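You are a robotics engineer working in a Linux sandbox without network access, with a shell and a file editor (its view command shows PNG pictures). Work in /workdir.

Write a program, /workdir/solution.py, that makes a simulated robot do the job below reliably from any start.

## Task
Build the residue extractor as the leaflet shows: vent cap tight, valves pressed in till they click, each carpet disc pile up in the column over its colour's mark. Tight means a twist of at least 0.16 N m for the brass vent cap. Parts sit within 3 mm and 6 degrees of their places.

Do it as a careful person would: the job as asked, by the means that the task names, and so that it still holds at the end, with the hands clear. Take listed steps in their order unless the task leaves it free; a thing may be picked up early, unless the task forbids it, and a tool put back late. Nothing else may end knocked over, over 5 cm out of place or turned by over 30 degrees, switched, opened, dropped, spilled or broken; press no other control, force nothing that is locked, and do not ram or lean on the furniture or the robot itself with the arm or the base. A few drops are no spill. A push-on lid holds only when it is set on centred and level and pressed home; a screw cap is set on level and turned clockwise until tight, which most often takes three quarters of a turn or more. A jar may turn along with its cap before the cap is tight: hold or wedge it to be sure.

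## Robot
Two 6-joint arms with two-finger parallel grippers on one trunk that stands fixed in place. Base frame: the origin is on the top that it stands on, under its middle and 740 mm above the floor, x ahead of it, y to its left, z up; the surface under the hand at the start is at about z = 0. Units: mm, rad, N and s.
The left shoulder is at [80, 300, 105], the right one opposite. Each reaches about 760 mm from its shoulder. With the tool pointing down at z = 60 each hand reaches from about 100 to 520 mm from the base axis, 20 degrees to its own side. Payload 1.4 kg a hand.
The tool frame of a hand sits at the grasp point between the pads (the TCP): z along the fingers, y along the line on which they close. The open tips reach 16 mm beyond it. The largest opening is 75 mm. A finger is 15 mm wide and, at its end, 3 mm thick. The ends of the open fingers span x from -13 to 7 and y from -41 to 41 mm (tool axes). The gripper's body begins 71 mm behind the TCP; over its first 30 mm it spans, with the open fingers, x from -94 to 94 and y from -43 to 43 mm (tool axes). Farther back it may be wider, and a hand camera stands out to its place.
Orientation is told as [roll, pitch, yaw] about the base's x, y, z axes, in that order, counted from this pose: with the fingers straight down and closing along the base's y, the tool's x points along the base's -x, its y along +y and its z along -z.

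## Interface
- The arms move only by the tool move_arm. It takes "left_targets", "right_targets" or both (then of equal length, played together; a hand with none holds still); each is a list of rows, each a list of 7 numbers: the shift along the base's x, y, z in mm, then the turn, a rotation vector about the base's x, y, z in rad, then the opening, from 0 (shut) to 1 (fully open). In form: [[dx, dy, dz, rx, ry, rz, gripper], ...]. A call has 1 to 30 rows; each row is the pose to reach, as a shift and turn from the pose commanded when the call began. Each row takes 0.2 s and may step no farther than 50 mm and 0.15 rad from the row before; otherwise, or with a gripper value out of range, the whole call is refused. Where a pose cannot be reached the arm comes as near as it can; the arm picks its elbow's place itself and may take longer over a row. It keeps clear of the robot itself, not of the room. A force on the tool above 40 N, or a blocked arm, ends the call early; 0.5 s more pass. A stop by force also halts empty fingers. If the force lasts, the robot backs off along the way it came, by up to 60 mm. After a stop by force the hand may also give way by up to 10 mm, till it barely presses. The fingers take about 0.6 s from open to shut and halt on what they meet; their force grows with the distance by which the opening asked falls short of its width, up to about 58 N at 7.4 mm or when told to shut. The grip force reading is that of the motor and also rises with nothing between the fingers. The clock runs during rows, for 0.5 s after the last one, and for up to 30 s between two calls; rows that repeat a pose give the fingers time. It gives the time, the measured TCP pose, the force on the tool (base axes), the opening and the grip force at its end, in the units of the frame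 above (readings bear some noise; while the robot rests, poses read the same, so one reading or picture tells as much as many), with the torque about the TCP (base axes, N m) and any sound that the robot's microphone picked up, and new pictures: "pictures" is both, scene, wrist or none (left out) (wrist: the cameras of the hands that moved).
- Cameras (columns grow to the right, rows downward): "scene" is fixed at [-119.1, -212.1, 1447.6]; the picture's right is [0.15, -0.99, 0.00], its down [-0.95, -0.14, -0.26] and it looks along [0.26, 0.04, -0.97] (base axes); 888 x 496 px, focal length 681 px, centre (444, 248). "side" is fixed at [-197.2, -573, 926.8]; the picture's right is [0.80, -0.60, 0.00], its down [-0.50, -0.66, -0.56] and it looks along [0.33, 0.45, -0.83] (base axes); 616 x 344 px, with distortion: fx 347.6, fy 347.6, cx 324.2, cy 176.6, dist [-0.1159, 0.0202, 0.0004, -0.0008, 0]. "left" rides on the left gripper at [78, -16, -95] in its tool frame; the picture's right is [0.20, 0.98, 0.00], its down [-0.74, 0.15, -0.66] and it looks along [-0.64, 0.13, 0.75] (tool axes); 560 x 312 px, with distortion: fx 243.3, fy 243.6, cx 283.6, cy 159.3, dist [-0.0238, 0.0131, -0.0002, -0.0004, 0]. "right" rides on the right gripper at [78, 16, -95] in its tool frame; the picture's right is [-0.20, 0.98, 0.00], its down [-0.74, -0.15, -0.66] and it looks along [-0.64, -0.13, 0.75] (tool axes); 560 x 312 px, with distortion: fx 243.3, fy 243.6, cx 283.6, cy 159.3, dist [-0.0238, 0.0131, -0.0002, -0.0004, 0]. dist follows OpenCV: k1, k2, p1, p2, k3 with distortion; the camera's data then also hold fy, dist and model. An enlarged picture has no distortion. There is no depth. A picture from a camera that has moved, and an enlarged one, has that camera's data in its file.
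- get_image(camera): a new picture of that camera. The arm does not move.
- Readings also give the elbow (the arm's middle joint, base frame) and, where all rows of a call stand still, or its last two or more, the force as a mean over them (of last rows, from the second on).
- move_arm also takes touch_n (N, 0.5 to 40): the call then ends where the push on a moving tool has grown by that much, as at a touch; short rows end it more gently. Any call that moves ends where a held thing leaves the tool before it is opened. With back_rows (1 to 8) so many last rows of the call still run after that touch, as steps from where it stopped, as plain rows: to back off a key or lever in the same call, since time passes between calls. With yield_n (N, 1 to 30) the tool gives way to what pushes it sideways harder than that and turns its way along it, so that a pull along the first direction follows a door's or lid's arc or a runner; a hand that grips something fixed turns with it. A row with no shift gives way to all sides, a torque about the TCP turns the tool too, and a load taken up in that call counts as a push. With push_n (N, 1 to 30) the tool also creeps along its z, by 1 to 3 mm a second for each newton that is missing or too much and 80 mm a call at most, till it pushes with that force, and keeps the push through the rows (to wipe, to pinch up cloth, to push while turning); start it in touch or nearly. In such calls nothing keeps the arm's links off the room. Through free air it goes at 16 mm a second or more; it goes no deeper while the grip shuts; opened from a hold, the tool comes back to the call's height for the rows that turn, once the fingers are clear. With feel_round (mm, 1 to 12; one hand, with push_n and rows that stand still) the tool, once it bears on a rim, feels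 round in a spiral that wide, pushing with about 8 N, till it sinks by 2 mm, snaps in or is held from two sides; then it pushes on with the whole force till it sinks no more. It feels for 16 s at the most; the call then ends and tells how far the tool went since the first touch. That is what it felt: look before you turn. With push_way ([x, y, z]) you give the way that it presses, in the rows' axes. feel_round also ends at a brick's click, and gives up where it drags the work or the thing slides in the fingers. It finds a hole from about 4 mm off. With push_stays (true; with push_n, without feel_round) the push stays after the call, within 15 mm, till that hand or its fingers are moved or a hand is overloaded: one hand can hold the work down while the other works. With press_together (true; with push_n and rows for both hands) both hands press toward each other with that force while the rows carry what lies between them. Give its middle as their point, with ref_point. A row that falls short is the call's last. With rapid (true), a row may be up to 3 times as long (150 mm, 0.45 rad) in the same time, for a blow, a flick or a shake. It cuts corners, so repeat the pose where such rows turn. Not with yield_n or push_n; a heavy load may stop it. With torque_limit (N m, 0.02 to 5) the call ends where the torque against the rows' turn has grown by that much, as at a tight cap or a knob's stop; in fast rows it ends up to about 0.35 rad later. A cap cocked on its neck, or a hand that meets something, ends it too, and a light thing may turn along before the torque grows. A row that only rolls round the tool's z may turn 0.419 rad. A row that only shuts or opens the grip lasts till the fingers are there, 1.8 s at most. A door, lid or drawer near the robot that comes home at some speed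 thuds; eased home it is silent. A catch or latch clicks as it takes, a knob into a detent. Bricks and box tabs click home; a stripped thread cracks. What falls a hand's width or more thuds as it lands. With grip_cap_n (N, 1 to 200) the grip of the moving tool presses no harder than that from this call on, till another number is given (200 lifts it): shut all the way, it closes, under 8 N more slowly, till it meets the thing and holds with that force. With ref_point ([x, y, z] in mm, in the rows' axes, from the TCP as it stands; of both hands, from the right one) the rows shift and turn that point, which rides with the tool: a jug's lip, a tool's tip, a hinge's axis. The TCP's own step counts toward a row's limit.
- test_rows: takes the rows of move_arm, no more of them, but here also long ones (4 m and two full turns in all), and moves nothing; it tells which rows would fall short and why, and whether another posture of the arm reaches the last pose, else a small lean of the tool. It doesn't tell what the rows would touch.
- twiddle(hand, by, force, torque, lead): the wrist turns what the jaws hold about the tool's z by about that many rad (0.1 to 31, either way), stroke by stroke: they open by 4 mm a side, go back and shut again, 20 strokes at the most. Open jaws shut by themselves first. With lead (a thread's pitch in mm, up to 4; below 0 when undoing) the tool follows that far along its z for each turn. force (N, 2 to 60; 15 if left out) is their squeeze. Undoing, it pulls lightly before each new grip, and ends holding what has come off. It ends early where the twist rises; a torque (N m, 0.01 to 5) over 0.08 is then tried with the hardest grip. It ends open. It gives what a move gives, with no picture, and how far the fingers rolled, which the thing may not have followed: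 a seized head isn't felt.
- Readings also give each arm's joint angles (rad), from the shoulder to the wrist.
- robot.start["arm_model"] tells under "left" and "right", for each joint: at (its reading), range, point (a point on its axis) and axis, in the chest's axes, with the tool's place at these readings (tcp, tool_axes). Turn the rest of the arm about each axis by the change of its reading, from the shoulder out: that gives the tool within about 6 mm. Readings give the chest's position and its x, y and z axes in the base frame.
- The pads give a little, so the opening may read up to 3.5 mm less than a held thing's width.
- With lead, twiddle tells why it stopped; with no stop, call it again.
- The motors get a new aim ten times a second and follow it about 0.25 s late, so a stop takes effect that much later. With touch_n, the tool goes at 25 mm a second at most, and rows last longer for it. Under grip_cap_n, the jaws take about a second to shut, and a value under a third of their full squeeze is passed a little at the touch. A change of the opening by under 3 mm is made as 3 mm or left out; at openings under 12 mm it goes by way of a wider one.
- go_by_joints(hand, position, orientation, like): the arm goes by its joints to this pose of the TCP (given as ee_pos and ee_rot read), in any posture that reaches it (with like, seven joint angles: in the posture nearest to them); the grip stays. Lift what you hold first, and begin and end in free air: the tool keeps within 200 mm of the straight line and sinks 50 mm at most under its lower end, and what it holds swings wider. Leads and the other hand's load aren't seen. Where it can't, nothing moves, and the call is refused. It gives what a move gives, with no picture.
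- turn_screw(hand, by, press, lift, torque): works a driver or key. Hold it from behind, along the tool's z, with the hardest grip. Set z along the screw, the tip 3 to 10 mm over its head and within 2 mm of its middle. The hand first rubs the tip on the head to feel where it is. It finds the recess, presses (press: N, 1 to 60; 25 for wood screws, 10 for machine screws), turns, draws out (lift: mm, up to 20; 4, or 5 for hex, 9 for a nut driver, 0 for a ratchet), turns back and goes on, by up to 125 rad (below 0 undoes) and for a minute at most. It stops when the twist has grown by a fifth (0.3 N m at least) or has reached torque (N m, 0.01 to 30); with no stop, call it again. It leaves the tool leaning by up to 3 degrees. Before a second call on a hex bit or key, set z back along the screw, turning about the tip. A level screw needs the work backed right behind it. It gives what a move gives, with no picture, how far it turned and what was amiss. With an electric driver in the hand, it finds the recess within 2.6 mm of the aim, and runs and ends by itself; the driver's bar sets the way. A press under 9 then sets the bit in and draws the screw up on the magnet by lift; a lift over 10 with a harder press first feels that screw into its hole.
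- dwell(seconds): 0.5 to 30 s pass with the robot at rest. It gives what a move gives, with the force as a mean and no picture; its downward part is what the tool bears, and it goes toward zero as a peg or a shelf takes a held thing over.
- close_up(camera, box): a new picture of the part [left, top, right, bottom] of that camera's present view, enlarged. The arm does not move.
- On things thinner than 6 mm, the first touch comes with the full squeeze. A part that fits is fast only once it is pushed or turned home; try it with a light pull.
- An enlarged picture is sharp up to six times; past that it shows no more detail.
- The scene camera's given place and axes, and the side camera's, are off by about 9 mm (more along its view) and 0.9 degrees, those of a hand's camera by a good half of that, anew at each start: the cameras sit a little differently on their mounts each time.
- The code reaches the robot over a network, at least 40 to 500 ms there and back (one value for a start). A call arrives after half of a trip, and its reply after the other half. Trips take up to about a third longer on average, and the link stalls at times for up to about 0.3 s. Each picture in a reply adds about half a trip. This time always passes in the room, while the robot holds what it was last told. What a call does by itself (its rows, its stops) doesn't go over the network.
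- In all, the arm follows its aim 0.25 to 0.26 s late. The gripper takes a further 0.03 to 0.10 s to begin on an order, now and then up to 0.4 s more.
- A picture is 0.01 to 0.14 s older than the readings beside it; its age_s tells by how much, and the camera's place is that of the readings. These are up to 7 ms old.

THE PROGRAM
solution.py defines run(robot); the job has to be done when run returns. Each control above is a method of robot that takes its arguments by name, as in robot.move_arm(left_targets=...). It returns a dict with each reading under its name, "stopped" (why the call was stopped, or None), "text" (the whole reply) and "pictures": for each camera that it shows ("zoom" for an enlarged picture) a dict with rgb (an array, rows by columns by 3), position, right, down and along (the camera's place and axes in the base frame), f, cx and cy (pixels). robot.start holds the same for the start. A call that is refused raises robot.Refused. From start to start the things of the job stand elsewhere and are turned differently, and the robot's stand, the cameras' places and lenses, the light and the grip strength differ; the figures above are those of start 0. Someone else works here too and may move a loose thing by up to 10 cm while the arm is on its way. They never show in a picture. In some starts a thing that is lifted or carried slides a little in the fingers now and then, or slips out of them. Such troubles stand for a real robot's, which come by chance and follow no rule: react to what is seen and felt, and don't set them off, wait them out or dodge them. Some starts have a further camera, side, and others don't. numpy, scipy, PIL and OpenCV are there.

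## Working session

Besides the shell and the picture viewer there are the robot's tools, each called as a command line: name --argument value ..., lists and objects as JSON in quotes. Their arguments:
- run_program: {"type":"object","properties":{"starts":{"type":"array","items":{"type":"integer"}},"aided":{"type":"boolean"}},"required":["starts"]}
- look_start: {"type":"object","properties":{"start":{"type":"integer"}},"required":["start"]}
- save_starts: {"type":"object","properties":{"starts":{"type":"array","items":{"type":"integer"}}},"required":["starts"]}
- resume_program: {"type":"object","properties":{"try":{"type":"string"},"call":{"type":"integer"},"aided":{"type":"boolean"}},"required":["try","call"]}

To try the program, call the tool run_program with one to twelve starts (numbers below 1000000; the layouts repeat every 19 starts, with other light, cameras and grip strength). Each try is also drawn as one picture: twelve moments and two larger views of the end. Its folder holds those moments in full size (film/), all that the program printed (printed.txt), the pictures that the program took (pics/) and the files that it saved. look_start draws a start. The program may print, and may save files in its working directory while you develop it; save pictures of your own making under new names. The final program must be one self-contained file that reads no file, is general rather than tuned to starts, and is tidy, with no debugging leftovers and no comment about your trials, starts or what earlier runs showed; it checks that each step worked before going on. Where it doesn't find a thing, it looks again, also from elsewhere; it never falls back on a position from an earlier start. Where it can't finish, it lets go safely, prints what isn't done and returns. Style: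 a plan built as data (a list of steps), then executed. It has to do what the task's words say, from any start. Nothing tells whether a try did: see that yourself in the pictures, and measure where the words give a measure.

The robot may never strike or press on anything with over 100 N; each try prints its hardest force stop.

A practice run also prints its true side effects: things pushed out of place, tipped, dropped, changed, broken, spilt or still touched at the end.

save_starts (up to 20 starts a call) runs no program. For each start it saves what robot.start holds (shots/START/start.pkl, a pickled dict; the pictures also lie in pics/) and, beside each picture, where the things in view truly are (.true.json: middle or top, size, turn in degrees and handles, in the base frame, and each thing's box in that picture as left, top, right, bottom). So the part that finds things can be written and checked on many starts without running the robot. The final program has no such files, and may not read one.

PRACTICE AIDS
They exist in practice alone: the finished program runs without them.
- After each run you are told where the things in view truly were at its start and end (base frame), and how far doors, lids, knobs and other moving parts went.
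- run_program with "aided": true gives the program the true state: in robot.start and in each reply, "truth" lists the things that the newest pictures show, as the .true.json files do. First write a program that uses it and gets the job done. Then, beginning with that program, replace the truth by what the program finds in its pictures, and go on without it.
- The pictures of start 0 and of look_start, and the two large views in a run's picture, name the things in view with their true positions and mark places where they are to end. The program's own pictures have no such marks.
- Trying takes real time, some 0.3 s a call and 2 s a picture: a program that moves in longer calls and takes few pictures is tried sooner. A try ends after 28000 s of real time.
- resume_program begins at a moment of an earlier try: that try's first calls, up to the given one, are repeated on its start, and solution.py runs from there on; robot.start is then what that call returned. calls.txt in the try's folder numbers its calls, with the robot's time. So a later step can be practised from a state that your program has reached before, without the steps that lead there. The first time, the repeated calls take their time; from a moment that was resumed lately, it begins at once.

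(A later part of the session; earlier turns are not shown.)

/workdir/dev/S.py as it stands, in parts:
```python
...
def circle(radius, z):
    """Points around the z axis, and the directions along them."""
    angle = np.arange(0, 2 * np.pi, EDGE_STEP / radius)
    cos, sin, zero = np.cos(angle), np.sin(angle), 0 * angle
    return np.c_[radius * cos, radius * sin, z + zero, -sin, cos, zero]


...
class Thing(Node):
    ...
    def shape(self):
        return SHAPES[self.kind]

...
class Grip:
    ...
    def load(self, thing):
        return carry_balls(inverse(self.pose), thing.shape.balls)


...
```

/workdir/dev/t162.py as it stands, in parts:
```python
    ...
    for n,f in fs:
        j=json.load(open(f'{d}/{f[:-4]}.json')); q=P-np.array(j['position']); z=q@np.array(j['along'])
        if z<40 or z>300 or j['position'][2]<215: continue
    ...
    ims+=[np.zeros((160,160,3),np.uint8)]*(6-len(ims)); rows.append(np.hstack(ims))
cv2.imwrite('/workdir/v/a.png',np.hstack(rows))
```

```bash
cd /workdir/dev; cat > t163.py <<'E'
import os,json,cv2,numpy as np,sys
d=f'/workdir/runs/{sys.argv[1]}/pics'; P=np.array([float(x) for x in sys.argv[2].split(',')])
fs=sorted((int(f.split('_')[0]),f) for f in os.listdir(d) if f.endswith('.png'))
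ims=[]
for n,f in fs:
    if not int(sys.argv[3])<=n<=int(sys.argv[4]) or not os.path.exists(f'{d}/{f[:-4]}.json'): continue
    j=json.load(open(f'{d}/{f[:-4]}.json')); q=P-np.array(j['position']); z=q@np.array(j['along'])
    if z<40: continue
    ff=j.get('f',j.get('fx'))
    u=j['cx']+ff*(q@np.array(j['right']))/z; v=j['cy']+ff*(q@np.array(j['down']))/z
    im=cv2.imread(f'{d}/{f}'); h,w=im.shape[:2]
    if not(-20<u<w+20 and -20<v<h+20) or ff/z<float(sys.argv[5]): continue
    cv2.circle(im,(int(u),int(v)),4,(0,0,255),1)
    im=cv2.resize(im,(480,270),interpolation=cv2.INTER_AREA)
    cv2.putText(im,f'{f[:-4]} {np.round(j["position"]).astype(int)} {ff/z:.1f}',(2,12),0,0.45,(0,255,255),1); ims.append(im)
print(len(ims)); ims=ims[:16]; ims+=[ims[0]*0]*(-len(ims)%4)
cv2.imwrite('/workdir/v/a.png',np.vstack([np.hstack(ims[i:i+4]) for i in range(0,len(ims),4)]))
E
python t163.py 035_start340 759,-434,28 560 770 0.6; sed -n 1,260p ../src/p12_work.py
```

```text
29
# ------------------------------------------------------------ handling the parts

SQUEEZES = {"rack": 45, "lid": 50, "valve": 55, "disc": 10}
SLIDE = [2.0, 0.1, 2.0, 0.005, 0.06, 0.005]


class Porter:
    """Picks parts up and sets them down, and gets the hands out of trouble."""

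    def __init__(self, scout):
        self.scout, self.cell, self.source = scout, scout.cell, None

    def look(self, names, things, points, margin=12.0):
        """Fits things in enlarged pictures of some points, and returns those that were seen."""
        views = [self.cell.zoom(name, points, margin) for name in names]
        return {thing for view in views for thing in things if self.cell.observe(view, thing)}

    def reach(self, hand, thing, grip, stance):
        """Brings the open fingers down around a part, and returns its pose as the grip takes it."""
        cell, grip = self.cell, replace(grip, pose=inverse(stance.part) @ stance.tool)
        cell.park(cell.other(hand))
        cell.travel(hand, solve_joints(hand.side, stance.above), stance.opening)
        if thing.parent:
            cell.take_bearings(cell.picture(hand.name))
            self.look([hand.name], [thing.parent, thing], thing.points, 25)
        else:
            self.scout.recheck(hand, thing)
        part = turned_like(thing.kind, thing.pose, stance.part)
        change = twist_between(stance.part, part, thing.centre)
        stance = replace(stance, tool=part @ grip.pose)
        if thing not in cell.things or norm(change[:3]) > 20 or norm(change[3:]) > 0.3:
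            raise Trouble(f"the {thing.kind} is no longer where it was")
        if crowding(Space(cell, hand, [thing]), stance, 0.0) == math.inf:
            raise Trouble(f"there is no room for the fingers at the {thing.kind}")
        short = 8.0 if thing.parent and thing.kind == "disc" else np.clip(7 - stance.over_table, 0, 4)
        hand.glide(hand.line(stance.above, shifted(stance.tool, UP * short)))
        return self.centre_on(hand, thing, grip, part)

    def centre_on(self, hand, thing, grip, part):
        """Steers the fingers, which are around a part already, to their exact place on it."""
        def miss():
            place = hand.pose[:3, 3]
            return place, twist_between(hand.pose, turned_like(thing.kind, thing.pose, part) @ grip.pose, place)

        scales = np.diag([1.2, 1.2, 1.0, 25, 25, 25])
        for _ in range(3):
            points = thing.points if thing.small else carry(hand.pose, [(0, 45, 25), (0, -45, 25), (0, 0, -10)])
            if thing not in self.look([hand.name], [thing], points):
                self.look([hand.name], [thing], points, 40)
            shift = miss()[1][:3]
            if norm(shift) > 20 or abs(shift @ hand.pose[:3, 1]) > (hand.opening - grip.width) / 2 + 3:
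                raise Trouble(f"the fingers have missed the {thing.kind}")
            hand.steer(miss, scales)
            if np.abs(scales @ miss()[1]).max() < (1.3 if thing.kind == "disc" else 3) and norm(shift) < 7:
                break
        return turned_like(thing.kind, thing.pose, part)

    def pinch(self, hand, thing, grip, squeeze):
        hand.set_fingers(0, squeeze)
        if not -5 < hand.opening - grip.width < 3:
            raise Trouble(f"the fingers did not close on the {thing.kind} as they should")

    def pick(self, trip):
        hand, thing, grip = trip.hand, trip.thing, trip.grip
        part = self.reach(hand, thing, grip, trip.take)
        self.pinch(hand, thing, grip, SQUEEZES.get(thing.kind, 20))
        local, self.source = inverse(hand.pose) @ part, None if thing.parent else part
        hold, across = carry(local, grip.point), local[:3, :3] @ grip.pose[:3, 1]
        centring = np.r_[0, -hold[1], 0, rotation_vector(swing(across, [0, 1, 0]))]
        thing.put(hand.pose @ nudged(local, centring, hold), IN_FINGERS, hand.wrist)
        hand.load, hand.load_width = thing, grip.width
        hand.glide(hand.line(shifted(hand.pose, UP * trip.take.rise)), hold=1)

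    def bring(self, hand, stance):
        """Carries the load to above a stance, and allows for its having slid on the way."""
        self.cell.travel(hand, solve_joints(hand.side, stance.above))
        if hand.opening < hand.load_width - 6:
            raise Trouble(f"the {hand.load.kind} has slipped out of the fingers")
        self.cell.filter.loosen(hand.load.slot, SLIDE)

    def move_load(self, hand, goal, **options):
        """Moves the load in a straight line to a pose."""
        tool = turned_like(hand.load.kind, goal, hand.load.pose) @ inverse(hand.load.local)
        hand.glide(hand.line(tool, step=6.0), **options)

    def let_go(self, hand, stance):
        hand.set_fingers(stance.opening)
        hand.load, hand.load_width = None, 0.0

    def withdraw(self, hand, rise):
        """Raises the hand straight up, though no farther than the arm reaches."""
        while rise > 16 and joint_room(solve_joints(hand.side, shifted(hand.pose, UP * rise))) < -0.1:
            rise -= 4
        hand.glide(hand.line(shifted(hand.pose, UP * rise)), hold=2)

    def set_down(self, hand, stance):
        cell, thing = self.cell, hand.load
        self.bring(hand, stance)
        cell.take_bearings(cell.picture(hand.name))
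        self.look([hand.name], [thing], thing.points)
        self.move_load(hand, shifted(stance.part, -UP), free=False)
        self.let_go(hand, stance)
        thing.put(*settled(thing))
        self.withdraw(hand, stance.rise)
        self.scout.confirm(hand.name, thing, SURE_MERIT)

    def set_aside(self, hand):
        """Puts the load back or on a free place, held as it is; failing that, lets go just over one."""
        cell, thing = self.cell, hand.load
        cell.park(cell.other(hand))
        grip, space = Grip(inverse(thing.local), hand.load_width), Space(cell, hand)
        places = [(poses, prices) for _, poses, prices in shelves(cell, thing.kind)]
        if self.source is not None:
            places.append((equivalents(thing.kind, self.source), 0.3))
        depth = max(FINGER_TIP, (hand.load_balls[:, 2] + hand.load_balls[:, 3]).max())
        hanging = [turn(2, yaw) @ frame(UP * depth, FINGERS_DOWN) @ thing.local for yaw in np.arange(0, 6.2, 0.524)]
        anyhow = [(shifted(np.array(hanging), spot), 0.0) for spot in free_spots(cell, thing.kind)]
        for options, height in ((places, 0), (places, 8), (places, 20), (anyhow, 3), (anyhow, 30)):
            berths = [Berth(space, [grip], shifted(poses, UP * height), prices, gaps=(6.0, 3.0))
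                      for poses, prices in options]
            stances = [berth.stance(0) for berth in sorted(berths, key=lambda berth: berth.costs[0])[:20]]
            for stance in sorted((each for each in stances if each.cost < math.inf), key=lambda each: each.cost)[:6]:
                stance = stance.raised(space, hand.load_balls)
                if space.route(hand.joints, solve_joints(hand.side, stance.above), grip.width, hand.load_balls)[1]:
                    with hand.trying(stance.tool):
                        return self.set_down(hand, stance)
        raise Trouble(f"there is no place to put the {thing.kind} down")

    def back_off(self, hand):
        """Raises a hand till it and its load are clear of everything."""
        rise = Space(self.cell, hand).headroom(hand.pose, hand.opening, hand.load_balls)
        if rise:
            hand.glide(hand.line(shifted(hand.pose, UP * rise)), free=False)

    def write_off(self, hand):
        """Notes that the load is gone, most likely to somewhere under the hand."""
        thing, hand.load, hand.load_width = hand.load, None, 0.0
        thing.put(*settled(thing))
        self.scout.forget(thing)
        self.scout.doubt(thing.centre, 80)

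    def recover(self, failures=0):
        """Leaves both hands empty and parked. The more often that has failed, the less choosy it is."""
        for hand in self.cell.hands:
            hand.take_aim()
            hand.wrist.loosen()
            if hand.pose[2, 3] < PARTS_HEIGHT:
                self.scout.doubt(hand.pose[:3, 3], 40)
            if hand.load:
                hand.set_fingers(0 if failures < 4 else hand.load_width + 12)
            if hand.load and (hand.grip or hand.opening < max(hand.load_width - 6, 2)):
                self.write_off(hand)
            if not hand.load and hand.grip == 0:
                hand.set_fingers(hand.opening + 12)
            if failures == 2:
                hand.glide(spaced(hand.joints, hand.joints - np.eye(6)[1] * 0.15, 0.03), free=False)
            self.back_off(hand)
        for hand in self.cell.hands:
            if hand.load:
                self.set_aside(hand)
        for hand in self.cell.hands * 2:
            with suppress(Trouble):
                self.cell.park(hand)


def settled(thing):
    """The pose in which a part would come to rest on the table under it, and its sigmas."""
    pose, place = thing.pose, thing.centre * [1, 1, 0]
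    tilt = min(RESTING_TILTS.get(thing.kind, (0,)),
               key=lambda tilt: abs(tilt - math.degrees(angle_between(pose[:3, 2], UP))))
    x, y, _ = pose[:3, 2 if tilt % 180 else 0]
    return shifted(resting(thing.kind, tilt, math.atan2(y, x)), place), ON_TABLE
```

View /workdir/v/a.png

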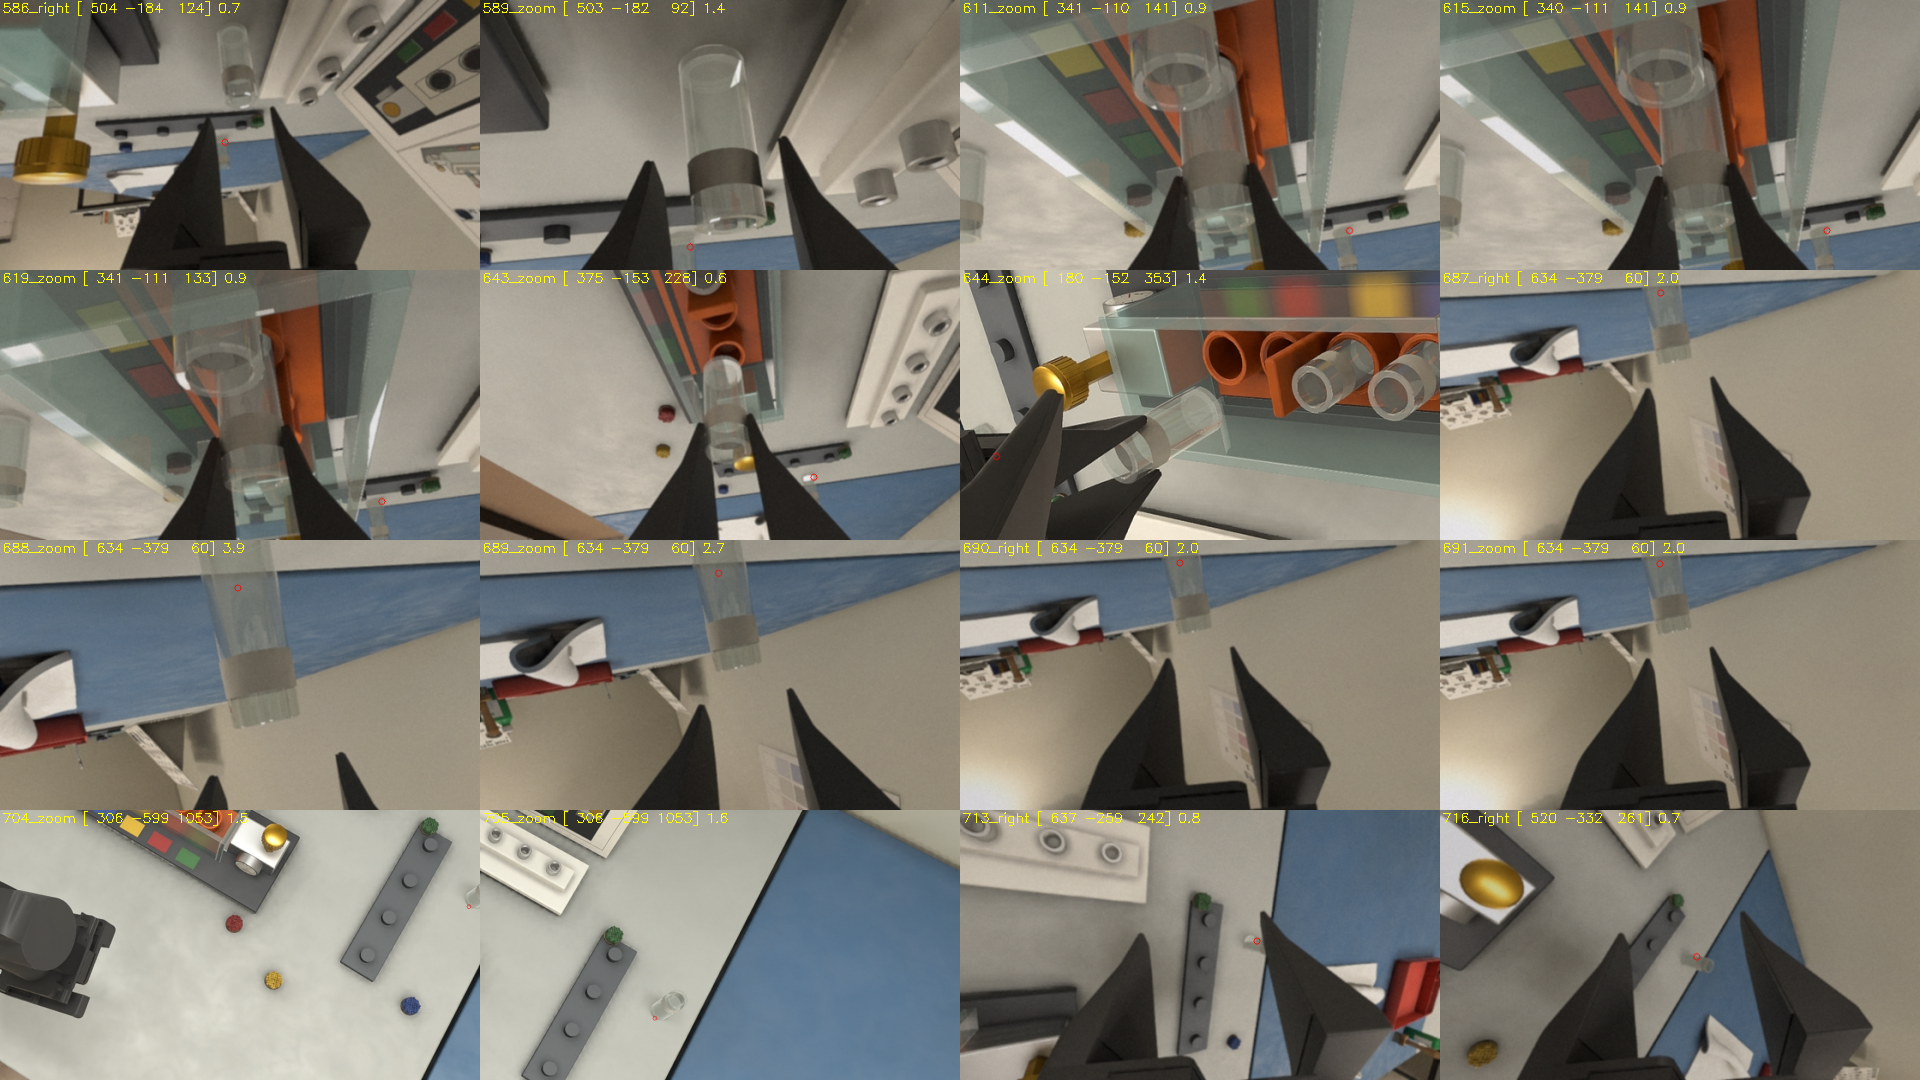

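```bash
cd /workdir; for d in runs/*_start*; do s=${d##*start}; if [ $((s % 19)) = 17 ]; then echo "== $d"; grep -h "Trouble\|Not done\|is built" $d/printed.txt | cut -c1-110 | uniq -c | tail -6; fi; done 2>/dev/null | tail -50; grep -n "def recheck" -B2 -A48 src/p10_scout.py; grep -n "def confirm" -A32 src/p10_scout.py
```

```text
== runs/016_start131
== runs/017_start207
== runs/018_start226
== runs/024_start245
      2 Trouble: no way was found to bring a lid to its place
      1 Not done: the whole job
== runs/030_start283
      1 Trouble: the rack is no longer where it was
      1 Trouble: the vial is no longer where it was
      6 Trouble: no way was found to bring a valve to its place
      1 The extractor is built.
== runs/032_start302
      1 Trouble: there is no room for the fingers at the disc
      1 Trouble: no way was found to bring a disc to its place
      5 Trouble: the left arm did not get where it was sent
      1 Trouble: the left arm was stopped: stopped in row 30 (left hand): the force on the tool passed its limit at 40
      1 Trouble: the left arm did not get where it was sent
      1 Not done: put the green disc into its column
== runs/033_start321
      1 Trouble: the vial is no longer where it was
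      1 Trouble: the right arm did not get where it was sent
      1 Trouble: the fingers did not close on the disc as they should
     10 Trouble: no way was found to bring a disc to its place
      1 Not done: put the green disc into its column
== runs/035_start340
      1 Trouble: the rack is no longer where it was
      7 Trouble: the vial is no longer where it was
      1 Trouble: the fingers have missed the vial
      5 Trouble: the vial is no longer where it was
      1 Not done: put vial 4 into the rack; put the lid on; set valve 1 into its port; press valve 1 in till it clicks
208-                self.confirm(hand.name, thing)
209-
210:    def recheck(self, hand, thing):
211-        """Looks whether a part that a hand hovers over, and its neighbours, are still in place."""
212-        cell, view, place = self.cell, self.cell.picture(hand.name), thing.centre
213-        seen = cell.take_bearings(view)
214-        self.confirm(hand.name, thing, SURE_MERIT)
215-        for other in cell.all_of(*HOLDS):
216-            if (other not in (thing, *seen) and not other.parent and norm(other.centre - place) < 170
217-                    and cell.share_in_sight(view, other) > 0.9 and not cell.observe(view, other)):
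218-                self.confirm(hand.name, other)
219-        if thing not in cell.things:
220-            self.sweep(hand.name, norm(SPOTS - place, axis=1) < 130)
221-
222-    def read_marks(self):
223-        """The names of the colours that are marked on the base, station by station."""
224-        cell, sights = self.cell, []
225-        for _ in range(4):
226-            base = cell.all_of("base")[0]
227-            marks = carry(base.pose, [(x, -53, DECK) for x in STATIONS])
228-            hand = self.visit(marks.mean(0), sights)
229-            view = cell.zoom(hand.name if hand else "scene", marks, 30)
230-            cell.observe(view, base)
231-            colours = patch_colours(view, base.shape, base.pose, cell.blockers(view, [base]))[:4]
232-            names = name_piles(colours)
233-            if sum(colour is not None and tint_of(colour) == name for colour, name in zip(colours, names)) >= 3:
234-                return names
235-            sights.append(view.eye - marks.mean(0))
236-        raise Trouble("the colour marks could not be read")
237-
238-    def visit(self, point, sights=(), liking=from_above):
239-        """Brings the nearer hand that can see a point from a new side to it, and returns that hand."""
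240-        def preference(joints, ways):
241-            return liking(joints, ways) + sum(3.0 * (ways @ unit(sight) > 0.92) for sight in sights)
242-
243-        for hand in sorted(self.cell.hands, key=lambda hand: norm(arm_root(hand.side) - point)):
244-            self.cell.park(self.cell.other(hand))
245-            if self.cell.face(hand, around(point), preference):
246-                self.inspect(hand)
247-                return hand
248-        return None
249-
250-    def survey(self):
251-        """Finds all the things, and calibrates the arms and cameras by looking at them."""
252-        cell = self.cell
253-        for name in cell.fixed:
254-            self.overview(cell.lenses[name])
255-        for swivels in ((0.9, 1.3), (-0.3, -0.25)):
256-            if self.missing():
257-                for hand, swivel in zip(cell.hands, swivels):
258-                    cell.park(hand, swivel)
165:    def confirm(self, name, thing, least=0.42):
166-        """Checks a thing in an enlarged picture; if it isn't there, searches the place afresh."""
167-        cell = self.cell
168-        view = cell.zoom(name, thing.points, 14)
169-        seen = cell.observe(view, thing, least if thing.kind in HOLDS else 0.0)
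170-        if seen and (not thing.small or has_its_colours(view, thing.shape, thing.pose, cell.blockers(view, [thing]))):
171-            self.note_pile(view, thing)
172-            cell.room.widen([thing.centre], 35 if thing.small else 0)
173-            return
174-        if thing.small and cell.share_in_sight(view, thing) < 0.55:
175-            return
176-        thing.misses += 1
177-        if thing.kind in HOLDS or thing.misses > 1:
178-            self.forget(thing)
179-            if thing.small:
180-                self.examine(name, thing.centre)
181-            else:
182-                self.overview(cell.picture(name))
183-
184-    def examine(self, name, point, reach=35.0):
185-        """Takes a close look at one place for any small part that is missing."""
186-        view = self.cell.zoom(name, np.array([point * [1, 1, 0], point * [1, 1, 0] + UP * 50]), reach)
187-        spots = SPOTS[norm(SPOTS[:, :2] - point[:2], axis=1) < reach]
188-        self.leads = [lead for lead in self.leads if norm(lead[2][:2] - point[:2]) > 25]
189-        for thing in self.adopt(self.sightings(view, self.missing(small=True), spots), 0.42):
190-            self.note_pile(view, thing)
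191-
192-    def note_pile(self, view, thing):
193-        if thing.kind == "disc":
194-            top, flank, _ = patch_colours(view, thing.shape, thing.pose, self.cell.blockers(view, [thing]))
195-            thing.pile = next((pile for pile in (top, thing.pile, flank) if pile is not None), None)
196-
197-    def inspect(self, hand):
```

```bash
cd /workdir; grep -n "def observe" -A45 src/p9_cell.py; grep -n "def zoom" -A28 src/p9_cell.py;  grep -n "def take_bearings" -A28 src/p9_cell.py; grep -n "def wariness" -B3 -A12 src/p7_hand.py; grep -n "def trying" -B3 -A14 src/p7_hand.py; cat dev/d1.py | head -70
```

```text
184:    def observe(self, view, thing, least=0.0):
185-        """Fits a thing in a view. A convincing fit goes into the filter, and its merit is returned.
186-        If a wider search overrules it, the filter was too sure of itself."""
187-        near, wide = self.fit(view, thing), self.fit(view, thing, 1.0)
188-        if self.mistaken(view, thing, max(near.merit, wide.merit)):
189-            near = wide = self.fit(view, thing, 1.0)
190-        fit = wide if self.overrules(view, thing, wide, near) else near
191-        if not self.convinces(view, thing, fit, least if wide.merit < least else 0.0):
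192-            return 0.0
193-        if fit is wide:
194-            self.filter.loosen(thing.slot, np.minimum(thing.sigmas, DOUBT))
195-            if view.camera.parent:
196-                view.camera.parent.loosen()
197-        self.filter.absorb(thing, view.camera, thing.shape, fit)
198-        thing.sights = thing.sights[-12:] + [view.eye - thing.centre]
199-        return fit.merit
200-
201-    def take_bearings(self, view):
202-        """Corrects a camera by the large things in its view: all at once, then the clearest first."""
203-        shares = {thing: self.share_in_sight(view, thing) for thing in self.things
204-                  if not thing.small and not thing.held}
205-        order = sorted((thing for thing in shares if shares[thing] > 0.3),
206-                       key=lambda thing: (thing.kind in ("foot", "strip", "leaflet"), -shares[thing]))
207-        if len(order) > 1:
208-            group, anchor = Group(order), order[0]
209-            prior = self.filter.relation(anchor, view.camera, carry(anchor.pose, group.middle))[1]
210-            if np.trace(prior[:3, :3]) > 16:
211-                fit = fit_shape(view, group, anchor.pose, 1.5 * prior, self.blockers(view, order), 5)
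212-                if fit.merit > 0.25 and fit.count > 50:
213-                    self.filter.absorb(anchor, view.camera, group, fit, 3.0)
214-        return [thing for thing in order if self.observe(view, thing)]
215-
216-    def find_fingers(self, hand, view):
217-        """Corrects the mount of a hand's camera by where it sees the fingers."""
218-        shape = finger_shape(round(hand.opening, 1))
219-        prior = self.filter.relation(hand.wrist, hand.camera, carry(hand.pose, shape.middle))[1]
220-        fit = fit_shape(view, shape, hand.pose, prior, NOTHING)
221-        if fit.support > 0.6:
222-            self.filter.absorb(hand.wrist, hand.camera, shape, fit)
223-
224-    def travel(self, hand, goal, opening=None, ceiling=0.0):
225-        """Takes the arm through free air to the given joint angles, the slower the less room there is."""
226-        width, load = hand.opening if hand.load else max(hand.opening, opening or 0), hand.load_balls
227-        space = Space(self, hand, ceiling=ceiling)
228-        way, _ = space.route(hand.joints, goal, width, load)
229-        if way is None:
115:    def zoom(self, name, points, margin=0.0):
116-        """A picture enlarged to hold the points and a margin (mm) around them."""
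117-        lens = self.lenses[name]
118-        pixels = np.clip(lens.project(points)[0], 0, lens.size)
119-        pad = margin * lens.scale(np.mean(points, 0))
120-        share = np.clip(((np.ptp(pixels, axis=0) + 2 * pad) / lens.size).max(), 0.18, 1)
121-        half = lens.size * share / 2
122-        middle = np.clip((pixels.min(0) + pixels.max(0)) / 2, half, lens.size - half)
123-        box = np.clip(np.r_[middle - half, middle + half], 0, np.tile(lens.size, 2))
124-        return self.picture(name, box if share < 0.85 else None)
125-
126-    def blockers(self, view, but=(), slack=0.0):
127-        """The solids that may stand between a camera and some things."""
128-        groups = [STAND.pick(STAND.heights(view.eye[None]).max(0)[:, 0] > 100).grown(slack / 2)]
129-        groups += [thing.solids.grown(0.3) for thing in self.things if thing not in but]
130-        for hand in self.hands:
131-            if hand.camera is view.camera:
132-                links = link_balls(joint_frames(hand.side, hand.joints))[:9]
133-                groups += [hand.fingers_at(hand.pose), ball_solids(links)]
134-            else:
135-                groups.append(hand.solids_at(hand.joints).grown(slack))
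136-        return Solids.join(groups)
137-
138-    def share_in_sight(self, view, thing):
139-        """How much of a thing's outline a view has in sight."""
140-        whole = Trace(view, thing.shape, thing.pose, NOTHING, 2.0, 100, cropped=False)
141-        seen = view.inside(whole.pixels) & ~self.blockers(view, [thing]).hide(whole.points, view.eye)
142-        return seen.sum() / max(len(whole), 20)
143-
201:    def take_bearings(self, view):
202-        """Corrects a camera by the large things in its view: all at once, then the clearest first."""
203-        shares = {thing: self.share_in_sight(view, thing) for thing in self.things
204-                  if not thing.small and not thing.held}
205-        order = sorted((thing for thing in shares if shares[thing] > 0.3),
206-                       key=lambda thing: (thing.kind in ("foot", "strip", "leaflet"), -shares[thing]))
207-        if len(order) > 1:
208-            group, anchor = Group(order), order[0]
209-            prior = self.filter.relation(anchor, view.camera, carry(anchor.pose, group.middle))[1]
210-            if np.trace(prior[:3, :3]) > 16:
211-                fit = fit_shape(view, group, anchor.pose, 1.5 * prior, self.blockers(view, order), 5)
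212-                if fit.merit > 0.25 and fit.count > 50:
213-                    self.filter.absorb(anchor, view.camera, group, fit, 3.0)
214-        return [thing for thing in order if self.observe(view, thing)]
215-
216-    def find_fingers(self, hand, view):
217-        """Corrects the mount of a hand's camera by where it sees the fingers."""
218-        shape = finger_shape(round(hand.opening, 1))
219-        prior = self.filter.relation(hand.wrist, hand.camera, carry(hand.pose, shape.middle))[1]
220-        fit = fit_shape(view, shape, hand.pose, prior, NOTHING)
221-        if fit.support > 0.6:
222-            self.filter.absorb(hand.wrist, hand.camera, shape, fit)
223-
224-    def travel(self, hand, goal, opening=None, ceiling=0.0):
225-        """Takes the arm through free air to the given joint angles, the slower the less room there is."""
226-        width, load = hand.opening if hand.load else max(hand.opening, opening or 0), hand.load_balls
227-        space = Space(self, hand, ceiling=ceiling)
228-        way, _ = space.route(hand.joints, goal, width, load)
229-        if way is None:
247-            self.mishaps.append(tool)
248-            raise
249-
250:    def wariness(self, tools, reach=25.0):
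251-        """What tool poses cost for being like those at which there was trouble."""
252-        cost = np.zeros(tools.shape[:-2])
253-        for mishap in self.mishaps:
254-            near = norm(tools[..., :3, 3] - mishap[:3, 3], axis=-1) < reach
255-            cost += near * (0.7 + 2 * np.exp(-(norm(tools[..., :3, :3] - mishap[:3, :3], axis=(-2, -1)) / 0.6) ** 2))
256-        return cost
257-
258-    def set_fingers(self, opening, squeeze=None):
259-        self.grip, self.squeeze = opening, squeeze or self.squeeze
260-        self.send([self.aim] * 2)
239-        return near
240-
241-    @contextmanager
242:    def trying(self, tool):
243-        """Remembers the tool pose if there is trouble at it."""
244-        try:
245-            yield
246-        except Trouble:
247-            self.mishaps.append(tool)
248-            raise
249-
250-    def wariness(self, tools, reach=25.0):
251-        """What tool poses cost for being like those at which there was trouble."""
252-        cost = np.zeros(tools.shape[:-2])
253-        for mishap in self.mishaps:
254-            near = norm(tools[..., :3, 3] - mishap[:3, 3], axis=-1) < reach
255-            cost += near * (0.7 + 2 * np.exp(-(norm(tools[..., :3, :3] - mishap[:3, :3], axis=(-2, -1)) / 0.6) ** 2))
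256-        return cost
import pickle,cv2,numpy as np,glob,time,json,os,traceback,functools
import S
from S import *
from u import sheet
cv2.setNumThreads(1)
np.set_printoptions(suppress=True,linewidth=200,precision=2)
TAP=None
def fmt(x):
    if isinstance(x,(float,np.floating)): return f'{x:.2f}'
    if isinstance(x,S.Thing): return f'{x.kind}@{x.centre.round().astype(int).tolist()}'.replace(' ','')
    if isinstance(x,S.Hand): return x.name
    if isinstance(x,np.ndarray): return str(x.round(2)) if x.size<=7 else (f'T{x[:3,3].round(1)}z{x[:3,2].round(2)}' if x.shape==(4,4) else f'<{x.shape}>')
    if isinstance(x,(list,tuple)): return '['+' '.join(map(fmt,x[:8]))+']'
    if isinstance(x,(str,int,bool,type(None),np.bool_,np.integer)): return str(x)
    return '<'+type(x).__name__+'>'
def say(*a):
    s=' '.join(map(fmt,a))
    if TAP: print(f'[{TAP.n} {TAP.t:.0f}s]',s,file=TAP.out)
    else: print(s)
S.say=say
def draw(v,items,scale=1,im=None):
    if im is None: im=cv2.resize(np.ascontiguousarray(v.image[:,:,::-1]),None,fx=scale,fy=scale,interpolation=cv2.INTER_CUBIC)
    for it in items:
        sh,T=it[:2]; col=it[2] if len(it)>2 else (0,0,255); bl=it[3] if len(it)>3 else NOTHING
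        for p in Trace(v,sh,T,bl,4/scale**.5,2000).pixels: cv2.circle(im,tuple(np.round(((p+.5)*scale-.5)*16).astype(int)),7,col,-1,cv2.LINE_AA,4)
    return im
def label(im,s,y=16,col=(0,255,255)):
    cv2.putText(im,s,(4,y),0,.5,(0,0,0),3); cv2.putText(im,s,(4,y),0,.5,col,1); return im
def truthpose(t):
    n=t['name'].split()[-1]; c=np.array(t['centre']); R=turn(2,np.radians(t['yaw']))
    if n=='valve' or t['tilt']: R=R@turn(1,np.radians(t['tilt']))
    return n,frame(c)@R@frame([0,0,-t['size'][2]/2])
def truth_of(layout): return json.load(open(f'/workdir/shots/{layout%19}/pics/000_scene.true.json'))['things']
class Tap:
    def __init__(s,robot):
        global TAP; TAP=s; s.r=robot; s.start=robot.start; s.Refused=robot.Refused; s.n=0; s.k=0; s.t=0; s.log=[]; s.truth=robot.start.get('truth')
        for d in ('dbg','snap'): os.makedirs(d,exist_ok=True)
        s.out=open('out.txt','w',buffering=1); s.t0=time.time()
    def __getattr__(s,m):
        def f(**k):
            r=getattr(s.r,m)(**k); s.n+=1; s.t=r.get('time_s',s.t); s.last=r; s.log.append((m,k,{a:b for a,b in r.items() if a!='pictures'}))
            if r.get('truth'): s.truth=r['truth']
            ex=[l for l in r['text'].split('\n') if not l.startswith(('left','right','time_s','chest','head pan','stops so far'))] if m not in('close_up','get_image','test_rows') else []
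            if r['stopped'] or ex: say('  !',m,r['stopped'],ex)
            return r
        return f
    def dump(s): say('cpu',time.process_time(),'wall',time.time()-s.t0); pickle.dump(s.log,open('log.pkl','wb'))
S.View.__getstate__=lambda s:{k:v for k,v in s.__dict__.items() if k not in('image','smooth','levels','dbg','flattened')}
S.Cell.__getstate__=lambda s:{k:v for k,v in s.__dict__.items() if k!='robot'}
_pic=S.Cell.picture
def picture(self,name,box=None):
    v=_pic(self,name,box)
    if TAP:
        if not hasattr(TAP,'keep'): cv2.imwrite(f'dbg/{TAP.n:04d}.jpg',v.image[:,:,::-1])
        TAP.k+=1; pickle.dump((self,name,TAP.k),open(f'snap/{TAP.n:04d}.pkl','wb')); v.n=TAP.n; v.name=name
    return v
S.Cell.picture=picture
def rundir(run): return glob.glob(f'/workdir/runs/{run}*')[0]
def snap(run,n):
    d=rundir(run); c,name,k=pickle.load(open(f'{d}/snap/{n:04d}.pkl','rb')); f=sorted((f for f in glob.glob(f'{d}/pics/*.png') if '/000_' not in f),key=lambda f:int(f.split('/')[-1].split('_')[0]))[k-1]
    p=json.load(open(f[:-3]+'json')); p['rgb']=cv2.imread(f)[:,:,::-1]; v=View(p,c.lenses[name].camera); v.name=name; return c,v
def overlay(view,shape,pose,blockers,text,good):
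    if not TAP or not hasattr(view,'n'): return
    if not hasattr(view,'dbg'): view.dbg=None; view.lab=0
    view.dbg=draw(view,[(shape,pose,(0,0,255) if good else (255,0,0),blockers)],728/view.size[0],view.dbg); view.lab+=1
    label(view.dbg,f'{view.n} {text}',16*view.lab); cv2.imwrite(f'dbg/{view.n:04d}.jpg',view.dbg)
_fit=S.Cell.fit; _obs=S.Cell.observe; FITS=[]; STAT=[]
def fit(self,view,thing,*a,**k):
    f=_fit(self,view,thing,*a,**k); FITS.append(f); return f
def observe(self,view,thing,*a,**k):
```

```bash
cd /workdir/dev; cat t50.py; grep -n "Trouble\|trip\|Trip" ../runs/033_start321/out.txt | tail -32 | cut -c1-230; grep -n "Trouble\|trip\|Trip" ../runs/032_start302/out.txt | tail -16 | cut -c1-230;  grep -n "Trouble\|trip\|Trip" ../runs/030_start283/out.txt | tail -6 | cut -c1-230
```

```text
from d1 import *
import d1,sys
from multiprocessing import Pool
NT=[0]
def permits(h,path,op):
    NT[0]+=1; return 0 if min(Space(h.cell,h,postures=[h.cell.parking(h.cell.other(h))]).gaps(q,op)[2] for q in path)>float(os.environ.get('GAP',5)) else math.inf
S.Hand.objection=permits
S.Cell.park=lambda c,h,s=None: setq(h,c.parking(h,s))
def load(d):
    lay=int(d.split('start')[1])%19
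    if os.path.exists(d+'/scout.pkl'):
        s=pickle.load(open(d+'/scout.pkl','rb')); c=s.cell; s.unsettled=False
        T=truth_of(lay); c.things=[t for t in c.things if t.kind not in('rack','lid','vial','column','disc')]
        for tt in T:
            k,p=truthpose(tt)
            if k=='valve': continue
            if k in RESTING_TILTS and tt['tilt']>60: p=shifted(resting(k,min(RESTING_TILTS[k],key=lambda x:abs(x-tt['tilt'])),np.radians(tt['yaw'])),np.array(tt['centre'])*[1,1,0])
            t=Thing(c.filter,k,p,[1]*3+[.01]*3); c.things.append(t)
            if k=='disc': t.pile=np.array(TINTS[tt['name'].split()[0]])
        return s
    s=pickle.load(open(sorted(glob.glob(d+'/cp/*.pkl'))[0],'rb')).scout
    for t in s.cell.all_of('cap'): t.put(shifted(resting('cap',0),t.centre*[1,1,0]),t.sigmas)
    return s
def setq(h,q): h.wrist.joints=h.wrist.reading_for(q); h.wrist.correct(np.zeros(30))
def dry(s,name):
    for h in s.cell.hands: h.mishaps=[]
    s.cell.room.widen([t.centre for t in s.cell.things if t.small],35)
    c=s.cell; F=Fitter(s); out=[]; NT[0]=0; t0=time.process_time(); n=0
    def pick(tr):
        setq(c.other(tr.hand),c.parking(c.other(tr.hand))); F.tr=tr
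        out.append(f'{tr.thing.kind[:3]}{tr.hand.name[0].upper()}{"" if tr.final else "~"}{math.degrees(tr.grip.lean):.0f}:{tr.take.cost:.1f}+{tr.put.cost:.1f}')
    def end(h,st): setq(h,solve_joints(h.side,st.above))
    def set_down(h,st): F.tr.thing.put(st.part,[1]*6); F.tr.thing.put(*settled(F.tr.thing)); end(h,st)
    def insert(h,seat,st): t=F.tr.thing; t.put(F.entry(seat,np.mean(seat.depths)),[1]*6,F.supports(seat)[-1]); F.filled[seat]=t; end(h,st); seat.snaps and F.fastened.add(seat)
    def reach(h,t,g,st): out.append(f'[{h.name[0].upper()}{math.degrees(g.lean):.0f}:{st.cost:.1f}]'); end(h,st); raise StopIteration
    F.porter.pick=pick; F.porter.set_down=set_down; F.insert=insert; F.porter.reach=reach; s.complete=lambda:0
    bs=F.best_stroke
    def best(cap): r=bs(cap); out.append(f'stroke{len(r[2])}'); return r
    F.best_stroke=best; bad=0
    for st in make_plan(PILES):
        for i in range(7):
            if st.is_done(F): break
            try: st.skill(F,st.seat); n+=1
            except StopIteration:
                F.fastened.add(st.seat); t=F.filled[st.seat]; t.put(F.entry(st.seat,11),[1]*6,t.parent)
            except Trouble as e:
                out.append(f'\n   !!{st.title}: {e} {[fmt(t) for t in F.candidates(st.seat)]}\n'); bad=1
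                if st.skill is Fitter.install:
                    t=(F.candidates(st.seat) or [Thing(c.filter,st.seat.kind,np.eye(4),[1]*6)])[0]; t.put(F.entry(st.seat,np.mean(st.seat.depths)),[1]*6,F.supports(st.seat)[-1]); F.filled[st.seat]=t
                else: F.fastened.add(st.seat)
        else: out.append('\n !!LOOP\n')
    return f'{name} trips {n} tests {NT[0]} cpu {time.process_time()-t0:.0f} '+' '.join(out)
def job(d):
    try: return dry(load(d),d.split('/')[-1]+f' L{int(d.split("start")[1])%19}')
    except Exception: return d+traceback.format_exc()[-700:]
if __name__=='__main__':
    for r in Pool(2).imap(job,[d for a in sys.argv[1:] for d in sorted(glob.glob(f'/workdir/runs/{a}*'))]): print(r,flush=True)
1168:[1184 1488s]       fit right strip m 0.63/0.64 n 90 sur 1 0.5px [ 1.2  1.3  1.   0.  -0.1  0.2]
1173:[1185 1488s]       fit left strip m 0.68/0.68 n 64 sur 0 0.5px [ 0.2  0.2 -0.1  0.   0.   0. ]
1216:[1250 1558s]       fit left strip m 0.69/0.69 n 88 sur 0 0.5px [ 0.6  0.5  0.2  0.  -0.   0.1]
1290:[1344 1669s]       fit right strip m 0.69/0.71 n 70 sur 1 0.5px [-1.  -0.9 -0.2 -0.   0.  -0.1]
1332:[1372 1701s]       fit right strip m 0.68/0.69 n 204 sur 4 0.9px [-2.1 -0.2 -4.  -0.   0.5 -0. ]
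1340:[1384 1724s]       fit right strip m 0.69/0.70 n 129 sur 0 0.6px [ 0.  -0.8  0.7 -0.1 -0.   0. ]
1393:[1416 1761s]       fit right strip m 0.70/0.69 n 97 sur 0 0.8px [-0.   0.1  0.1 -0.1  0.   0. ]
1401:[1428 1785s]       fit right strip m 0.67/0.68 n 147 sur 1 0.6px [ 0.3 -1.3  1.4 -0.1 -0.1 -0. ]
1468:[1476 1850s]       fit right strip m 0.62/0.63 n 171 sur 1 0.9px [-0.  -0.9 -0.4  0.   0.  -0.2]
1473:[1480 1859s]       fit right strip m 0.63/0.64 n 178 sur 2 2.6px [-0.8  0.4 -0.5  0.2  0.2 -0. ]
1489:[1500 1890s]       fit right strip m 0.62/0.64 n 175 sur 1 0.9px [ 0.5  0.2 -0.2  0.1 -0.  -0. ]
1498:[1505 1894s]       fit right strip m 0.65/0.64 n 162 sur 1 0.8px [-0.3  0.2  0.9  0.  -0.  -0. ]
1501:[1506 1894s]   clearing_trip [disc@[737,-333,9]]
1512:[1513 1914s]       fit right strip m 0.65/0.65 n 188 sur 1 0.9px [ 0.2 -1.3  0.1  0.  -0.1 -0.2]
1515:[1514 1914s]   clearing_trip [disc@[737,-333,9]]
1526:[1521 1932s]       fit right strip m 0.66/0.68 n 223 sur 2 1.2px [-0.7 -1.8  1.3 -0.  -0.1 -0.3]
1529:[1522 1932s]   clearing_trip [disc@[737,-333,9]]
1540:[1529 1951s]       fit right strip m 0.60/0.62 n 191 sur 1 0.9px [ 0.3 -0.1 -0.7  0.   0.  -0. ]
1543:[1530 1951s]   clearing_trip [disc@[737,-333,9]]
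1554:[1537 1969s]       fit right strip m 0.66/0.67 n 220 sur 2 1.2px [-0.8 -2.1  1.5 -0.1 -0.1 -0.3]
1557:[1538 1969s]   clearing_trip [disc@[738,-333,9]]
1568:[1545 1988s]       fit right strip m 0.64/0.65 n 190 sur 1 0.9px [ 0.6  0.   0.2  0.1 -0.1 -0.1]
1571:[1546 1988s]   clearing_trip [disc@[737,-333,9]]
1582:[1553 2007s]       fit right strip m 0.67/0.67 n 225 sur 1 1.2px [-0.6 -1.2  1.1 -0.  -0.  -0.2]
1585:[1554 2007s]   clearing_trip [disc@[738,-333,9]]
1596:[1561 2025s]       fit right strip m 0.64/0.66 n 188 sur 1 0.9px [ 0.5  0.9 -0.4  0.1 -0.   0.1]
1599:[1562 2025s]   clearing_trip [disc@[737,-333,9]]
1610:[1569 2044s]       fit right strip m 0.69/0.69 n 226 sur 1 1.2px [-0.5 -1.   1.4 -0.  -0.1 -0.2]
1613:[1570 2044s]   clearing_trip [disc@[738,-333,9]]
1624:[1577 2063s]       fit right strip m 0.65/0.66 n 188 sur 0 0.9px [ 0.3 -0.6  0.1  0.  -0.1 -0.1]
1627:[1578 2063s]   clearing_trip [disc@[737,-333,9]]
1638:[1585 2081s]       fit right strip m 0.68/0.74 n 224 sur 1 1.2px [-0.6 -0.8  0.9  0.  -0.  -0.2]
1441:[1443 2214s]       fit right strip m 0.61/0.62 n 178 sur 1 0.9px [-0.  -1.2 -0.4 -0.   0.  -0.1]
1444:[1445 2214s]       fit right strip m 0.61/0.62 n 178 sur 0 0.9px [ 0.1 -0.2 -0.4  0.   0.   0. ]
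1472:[1467 2258s]       fit right strip m 0.68/0.69 n 178 sur 2 0.7px [-0.2 -0.4 -0.2 -0.2  0.1  0.1]
1475:[1468 2258s]       fit right strip m 0.67/0.68 n 178 sur 1 0.7px [ 0.   0.  -0.1 -0.1  0.1  0.2]
1510:[1498 2309s]       fit scene strip m 0.63/0.62 n 133 sur 0 0.5px [-0.1  0.   0.  -0.  -0.  -0. ]
1543:[1539 2361s]       fit right strip m 0.63/0.64 n 162 sur 0 0.9px [-0.3 -0.8 -0.9  0.   0.1 -0.1]
1546:[1541 2361s]       fit right strip m 0.62/0.63 n 162 sur 0 0.9px [ 0.1 -0.1 -0.4  0.   0.   0. ]
1708:[1708 2606s]       fit right strip m 0.47/0.51 n 47 sur 6 0.5px [-0.2  0.7 -2.   0.1  0.2  0.1]
1715:[1709 2606s]       fit right strip m 0.46/0.51 n 47 sur 7 0.5px [-0.2  0.5 -1.7  0.1  0.1  0.1]
1721:[1716 2614s]       fit right strip m 0.51/0.52 n 69 sur 0 0.5px [-0.   0.5 -0.3  0.   0.   0. ]
1726:[1717 2614s]       fit right strip m 0.50/0.50 n 69 sur 0 0.5px [ 0.   0.1 -0.   0.   0.   0. ]
1780:[1787 2699s]       NOFIT right strip m 0.37/0.45 n 55 sur 1 0.4px [-0.5  0.4 -1.1  0.1  0.1 -0. ]
1785:[1788 2699s]       NOFIT right strip m 0.34/0.43 n 55 sur 2 0.4px [-0.5  0.4 -1.1  0.1  0.1 -0. ]
1789:[1792 2710s]       fit right strip m 0.72/0.74 n 112 sur 3 0.9px [-0.9  3.2 -2.4  0.2  0.3  0.2]
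1791:[1793 2710s]       fit right strip m 0.72/0.73 n 112 sur 0 0.9px [ 0.1  0.5 -0.3  0.   0.   0. ]
1808:[1806 2728s]   clearing_trip [disc@[449,-811,10]]
1220:[1255 1549s]       fit right strip m 0.54/0.55 n 95 sur 0 0.5px [ 0.5 -0.   0.7 -0.  -0.1  0.1]
1281:[1302 1618s]       fit right strip m 0.65/0.66 n 90 sur 1 0.5px [ 0.  -1.8  1.3 -0.1 -0.1 -0.1]
1317:[1325 1648s]       fit right strip m 0.67/0.71 n 192 sur 6 0.9px [-2.3  0.2 -5.   0.   0.6  0. ]
1326:[1339 1673s]       fit right strip m 0.63/0.63 n 151 sur 0 0.6px [ 0.3  0.3  0.5 -0.  -0.   0.1]
1372:[1367 1708s]       fit right strip m 0.66/0.68 n 96 sur 2 0.8px [-0.3  0.8 -1.5  0.1  0.2  0. ]
1380:[1380 1732s]       fit right strip m 0.60/0.61 n 160 sur 1 0.6px [ 0.2 -1.2  1.1 -0.1 -0.1 -0. ]
```

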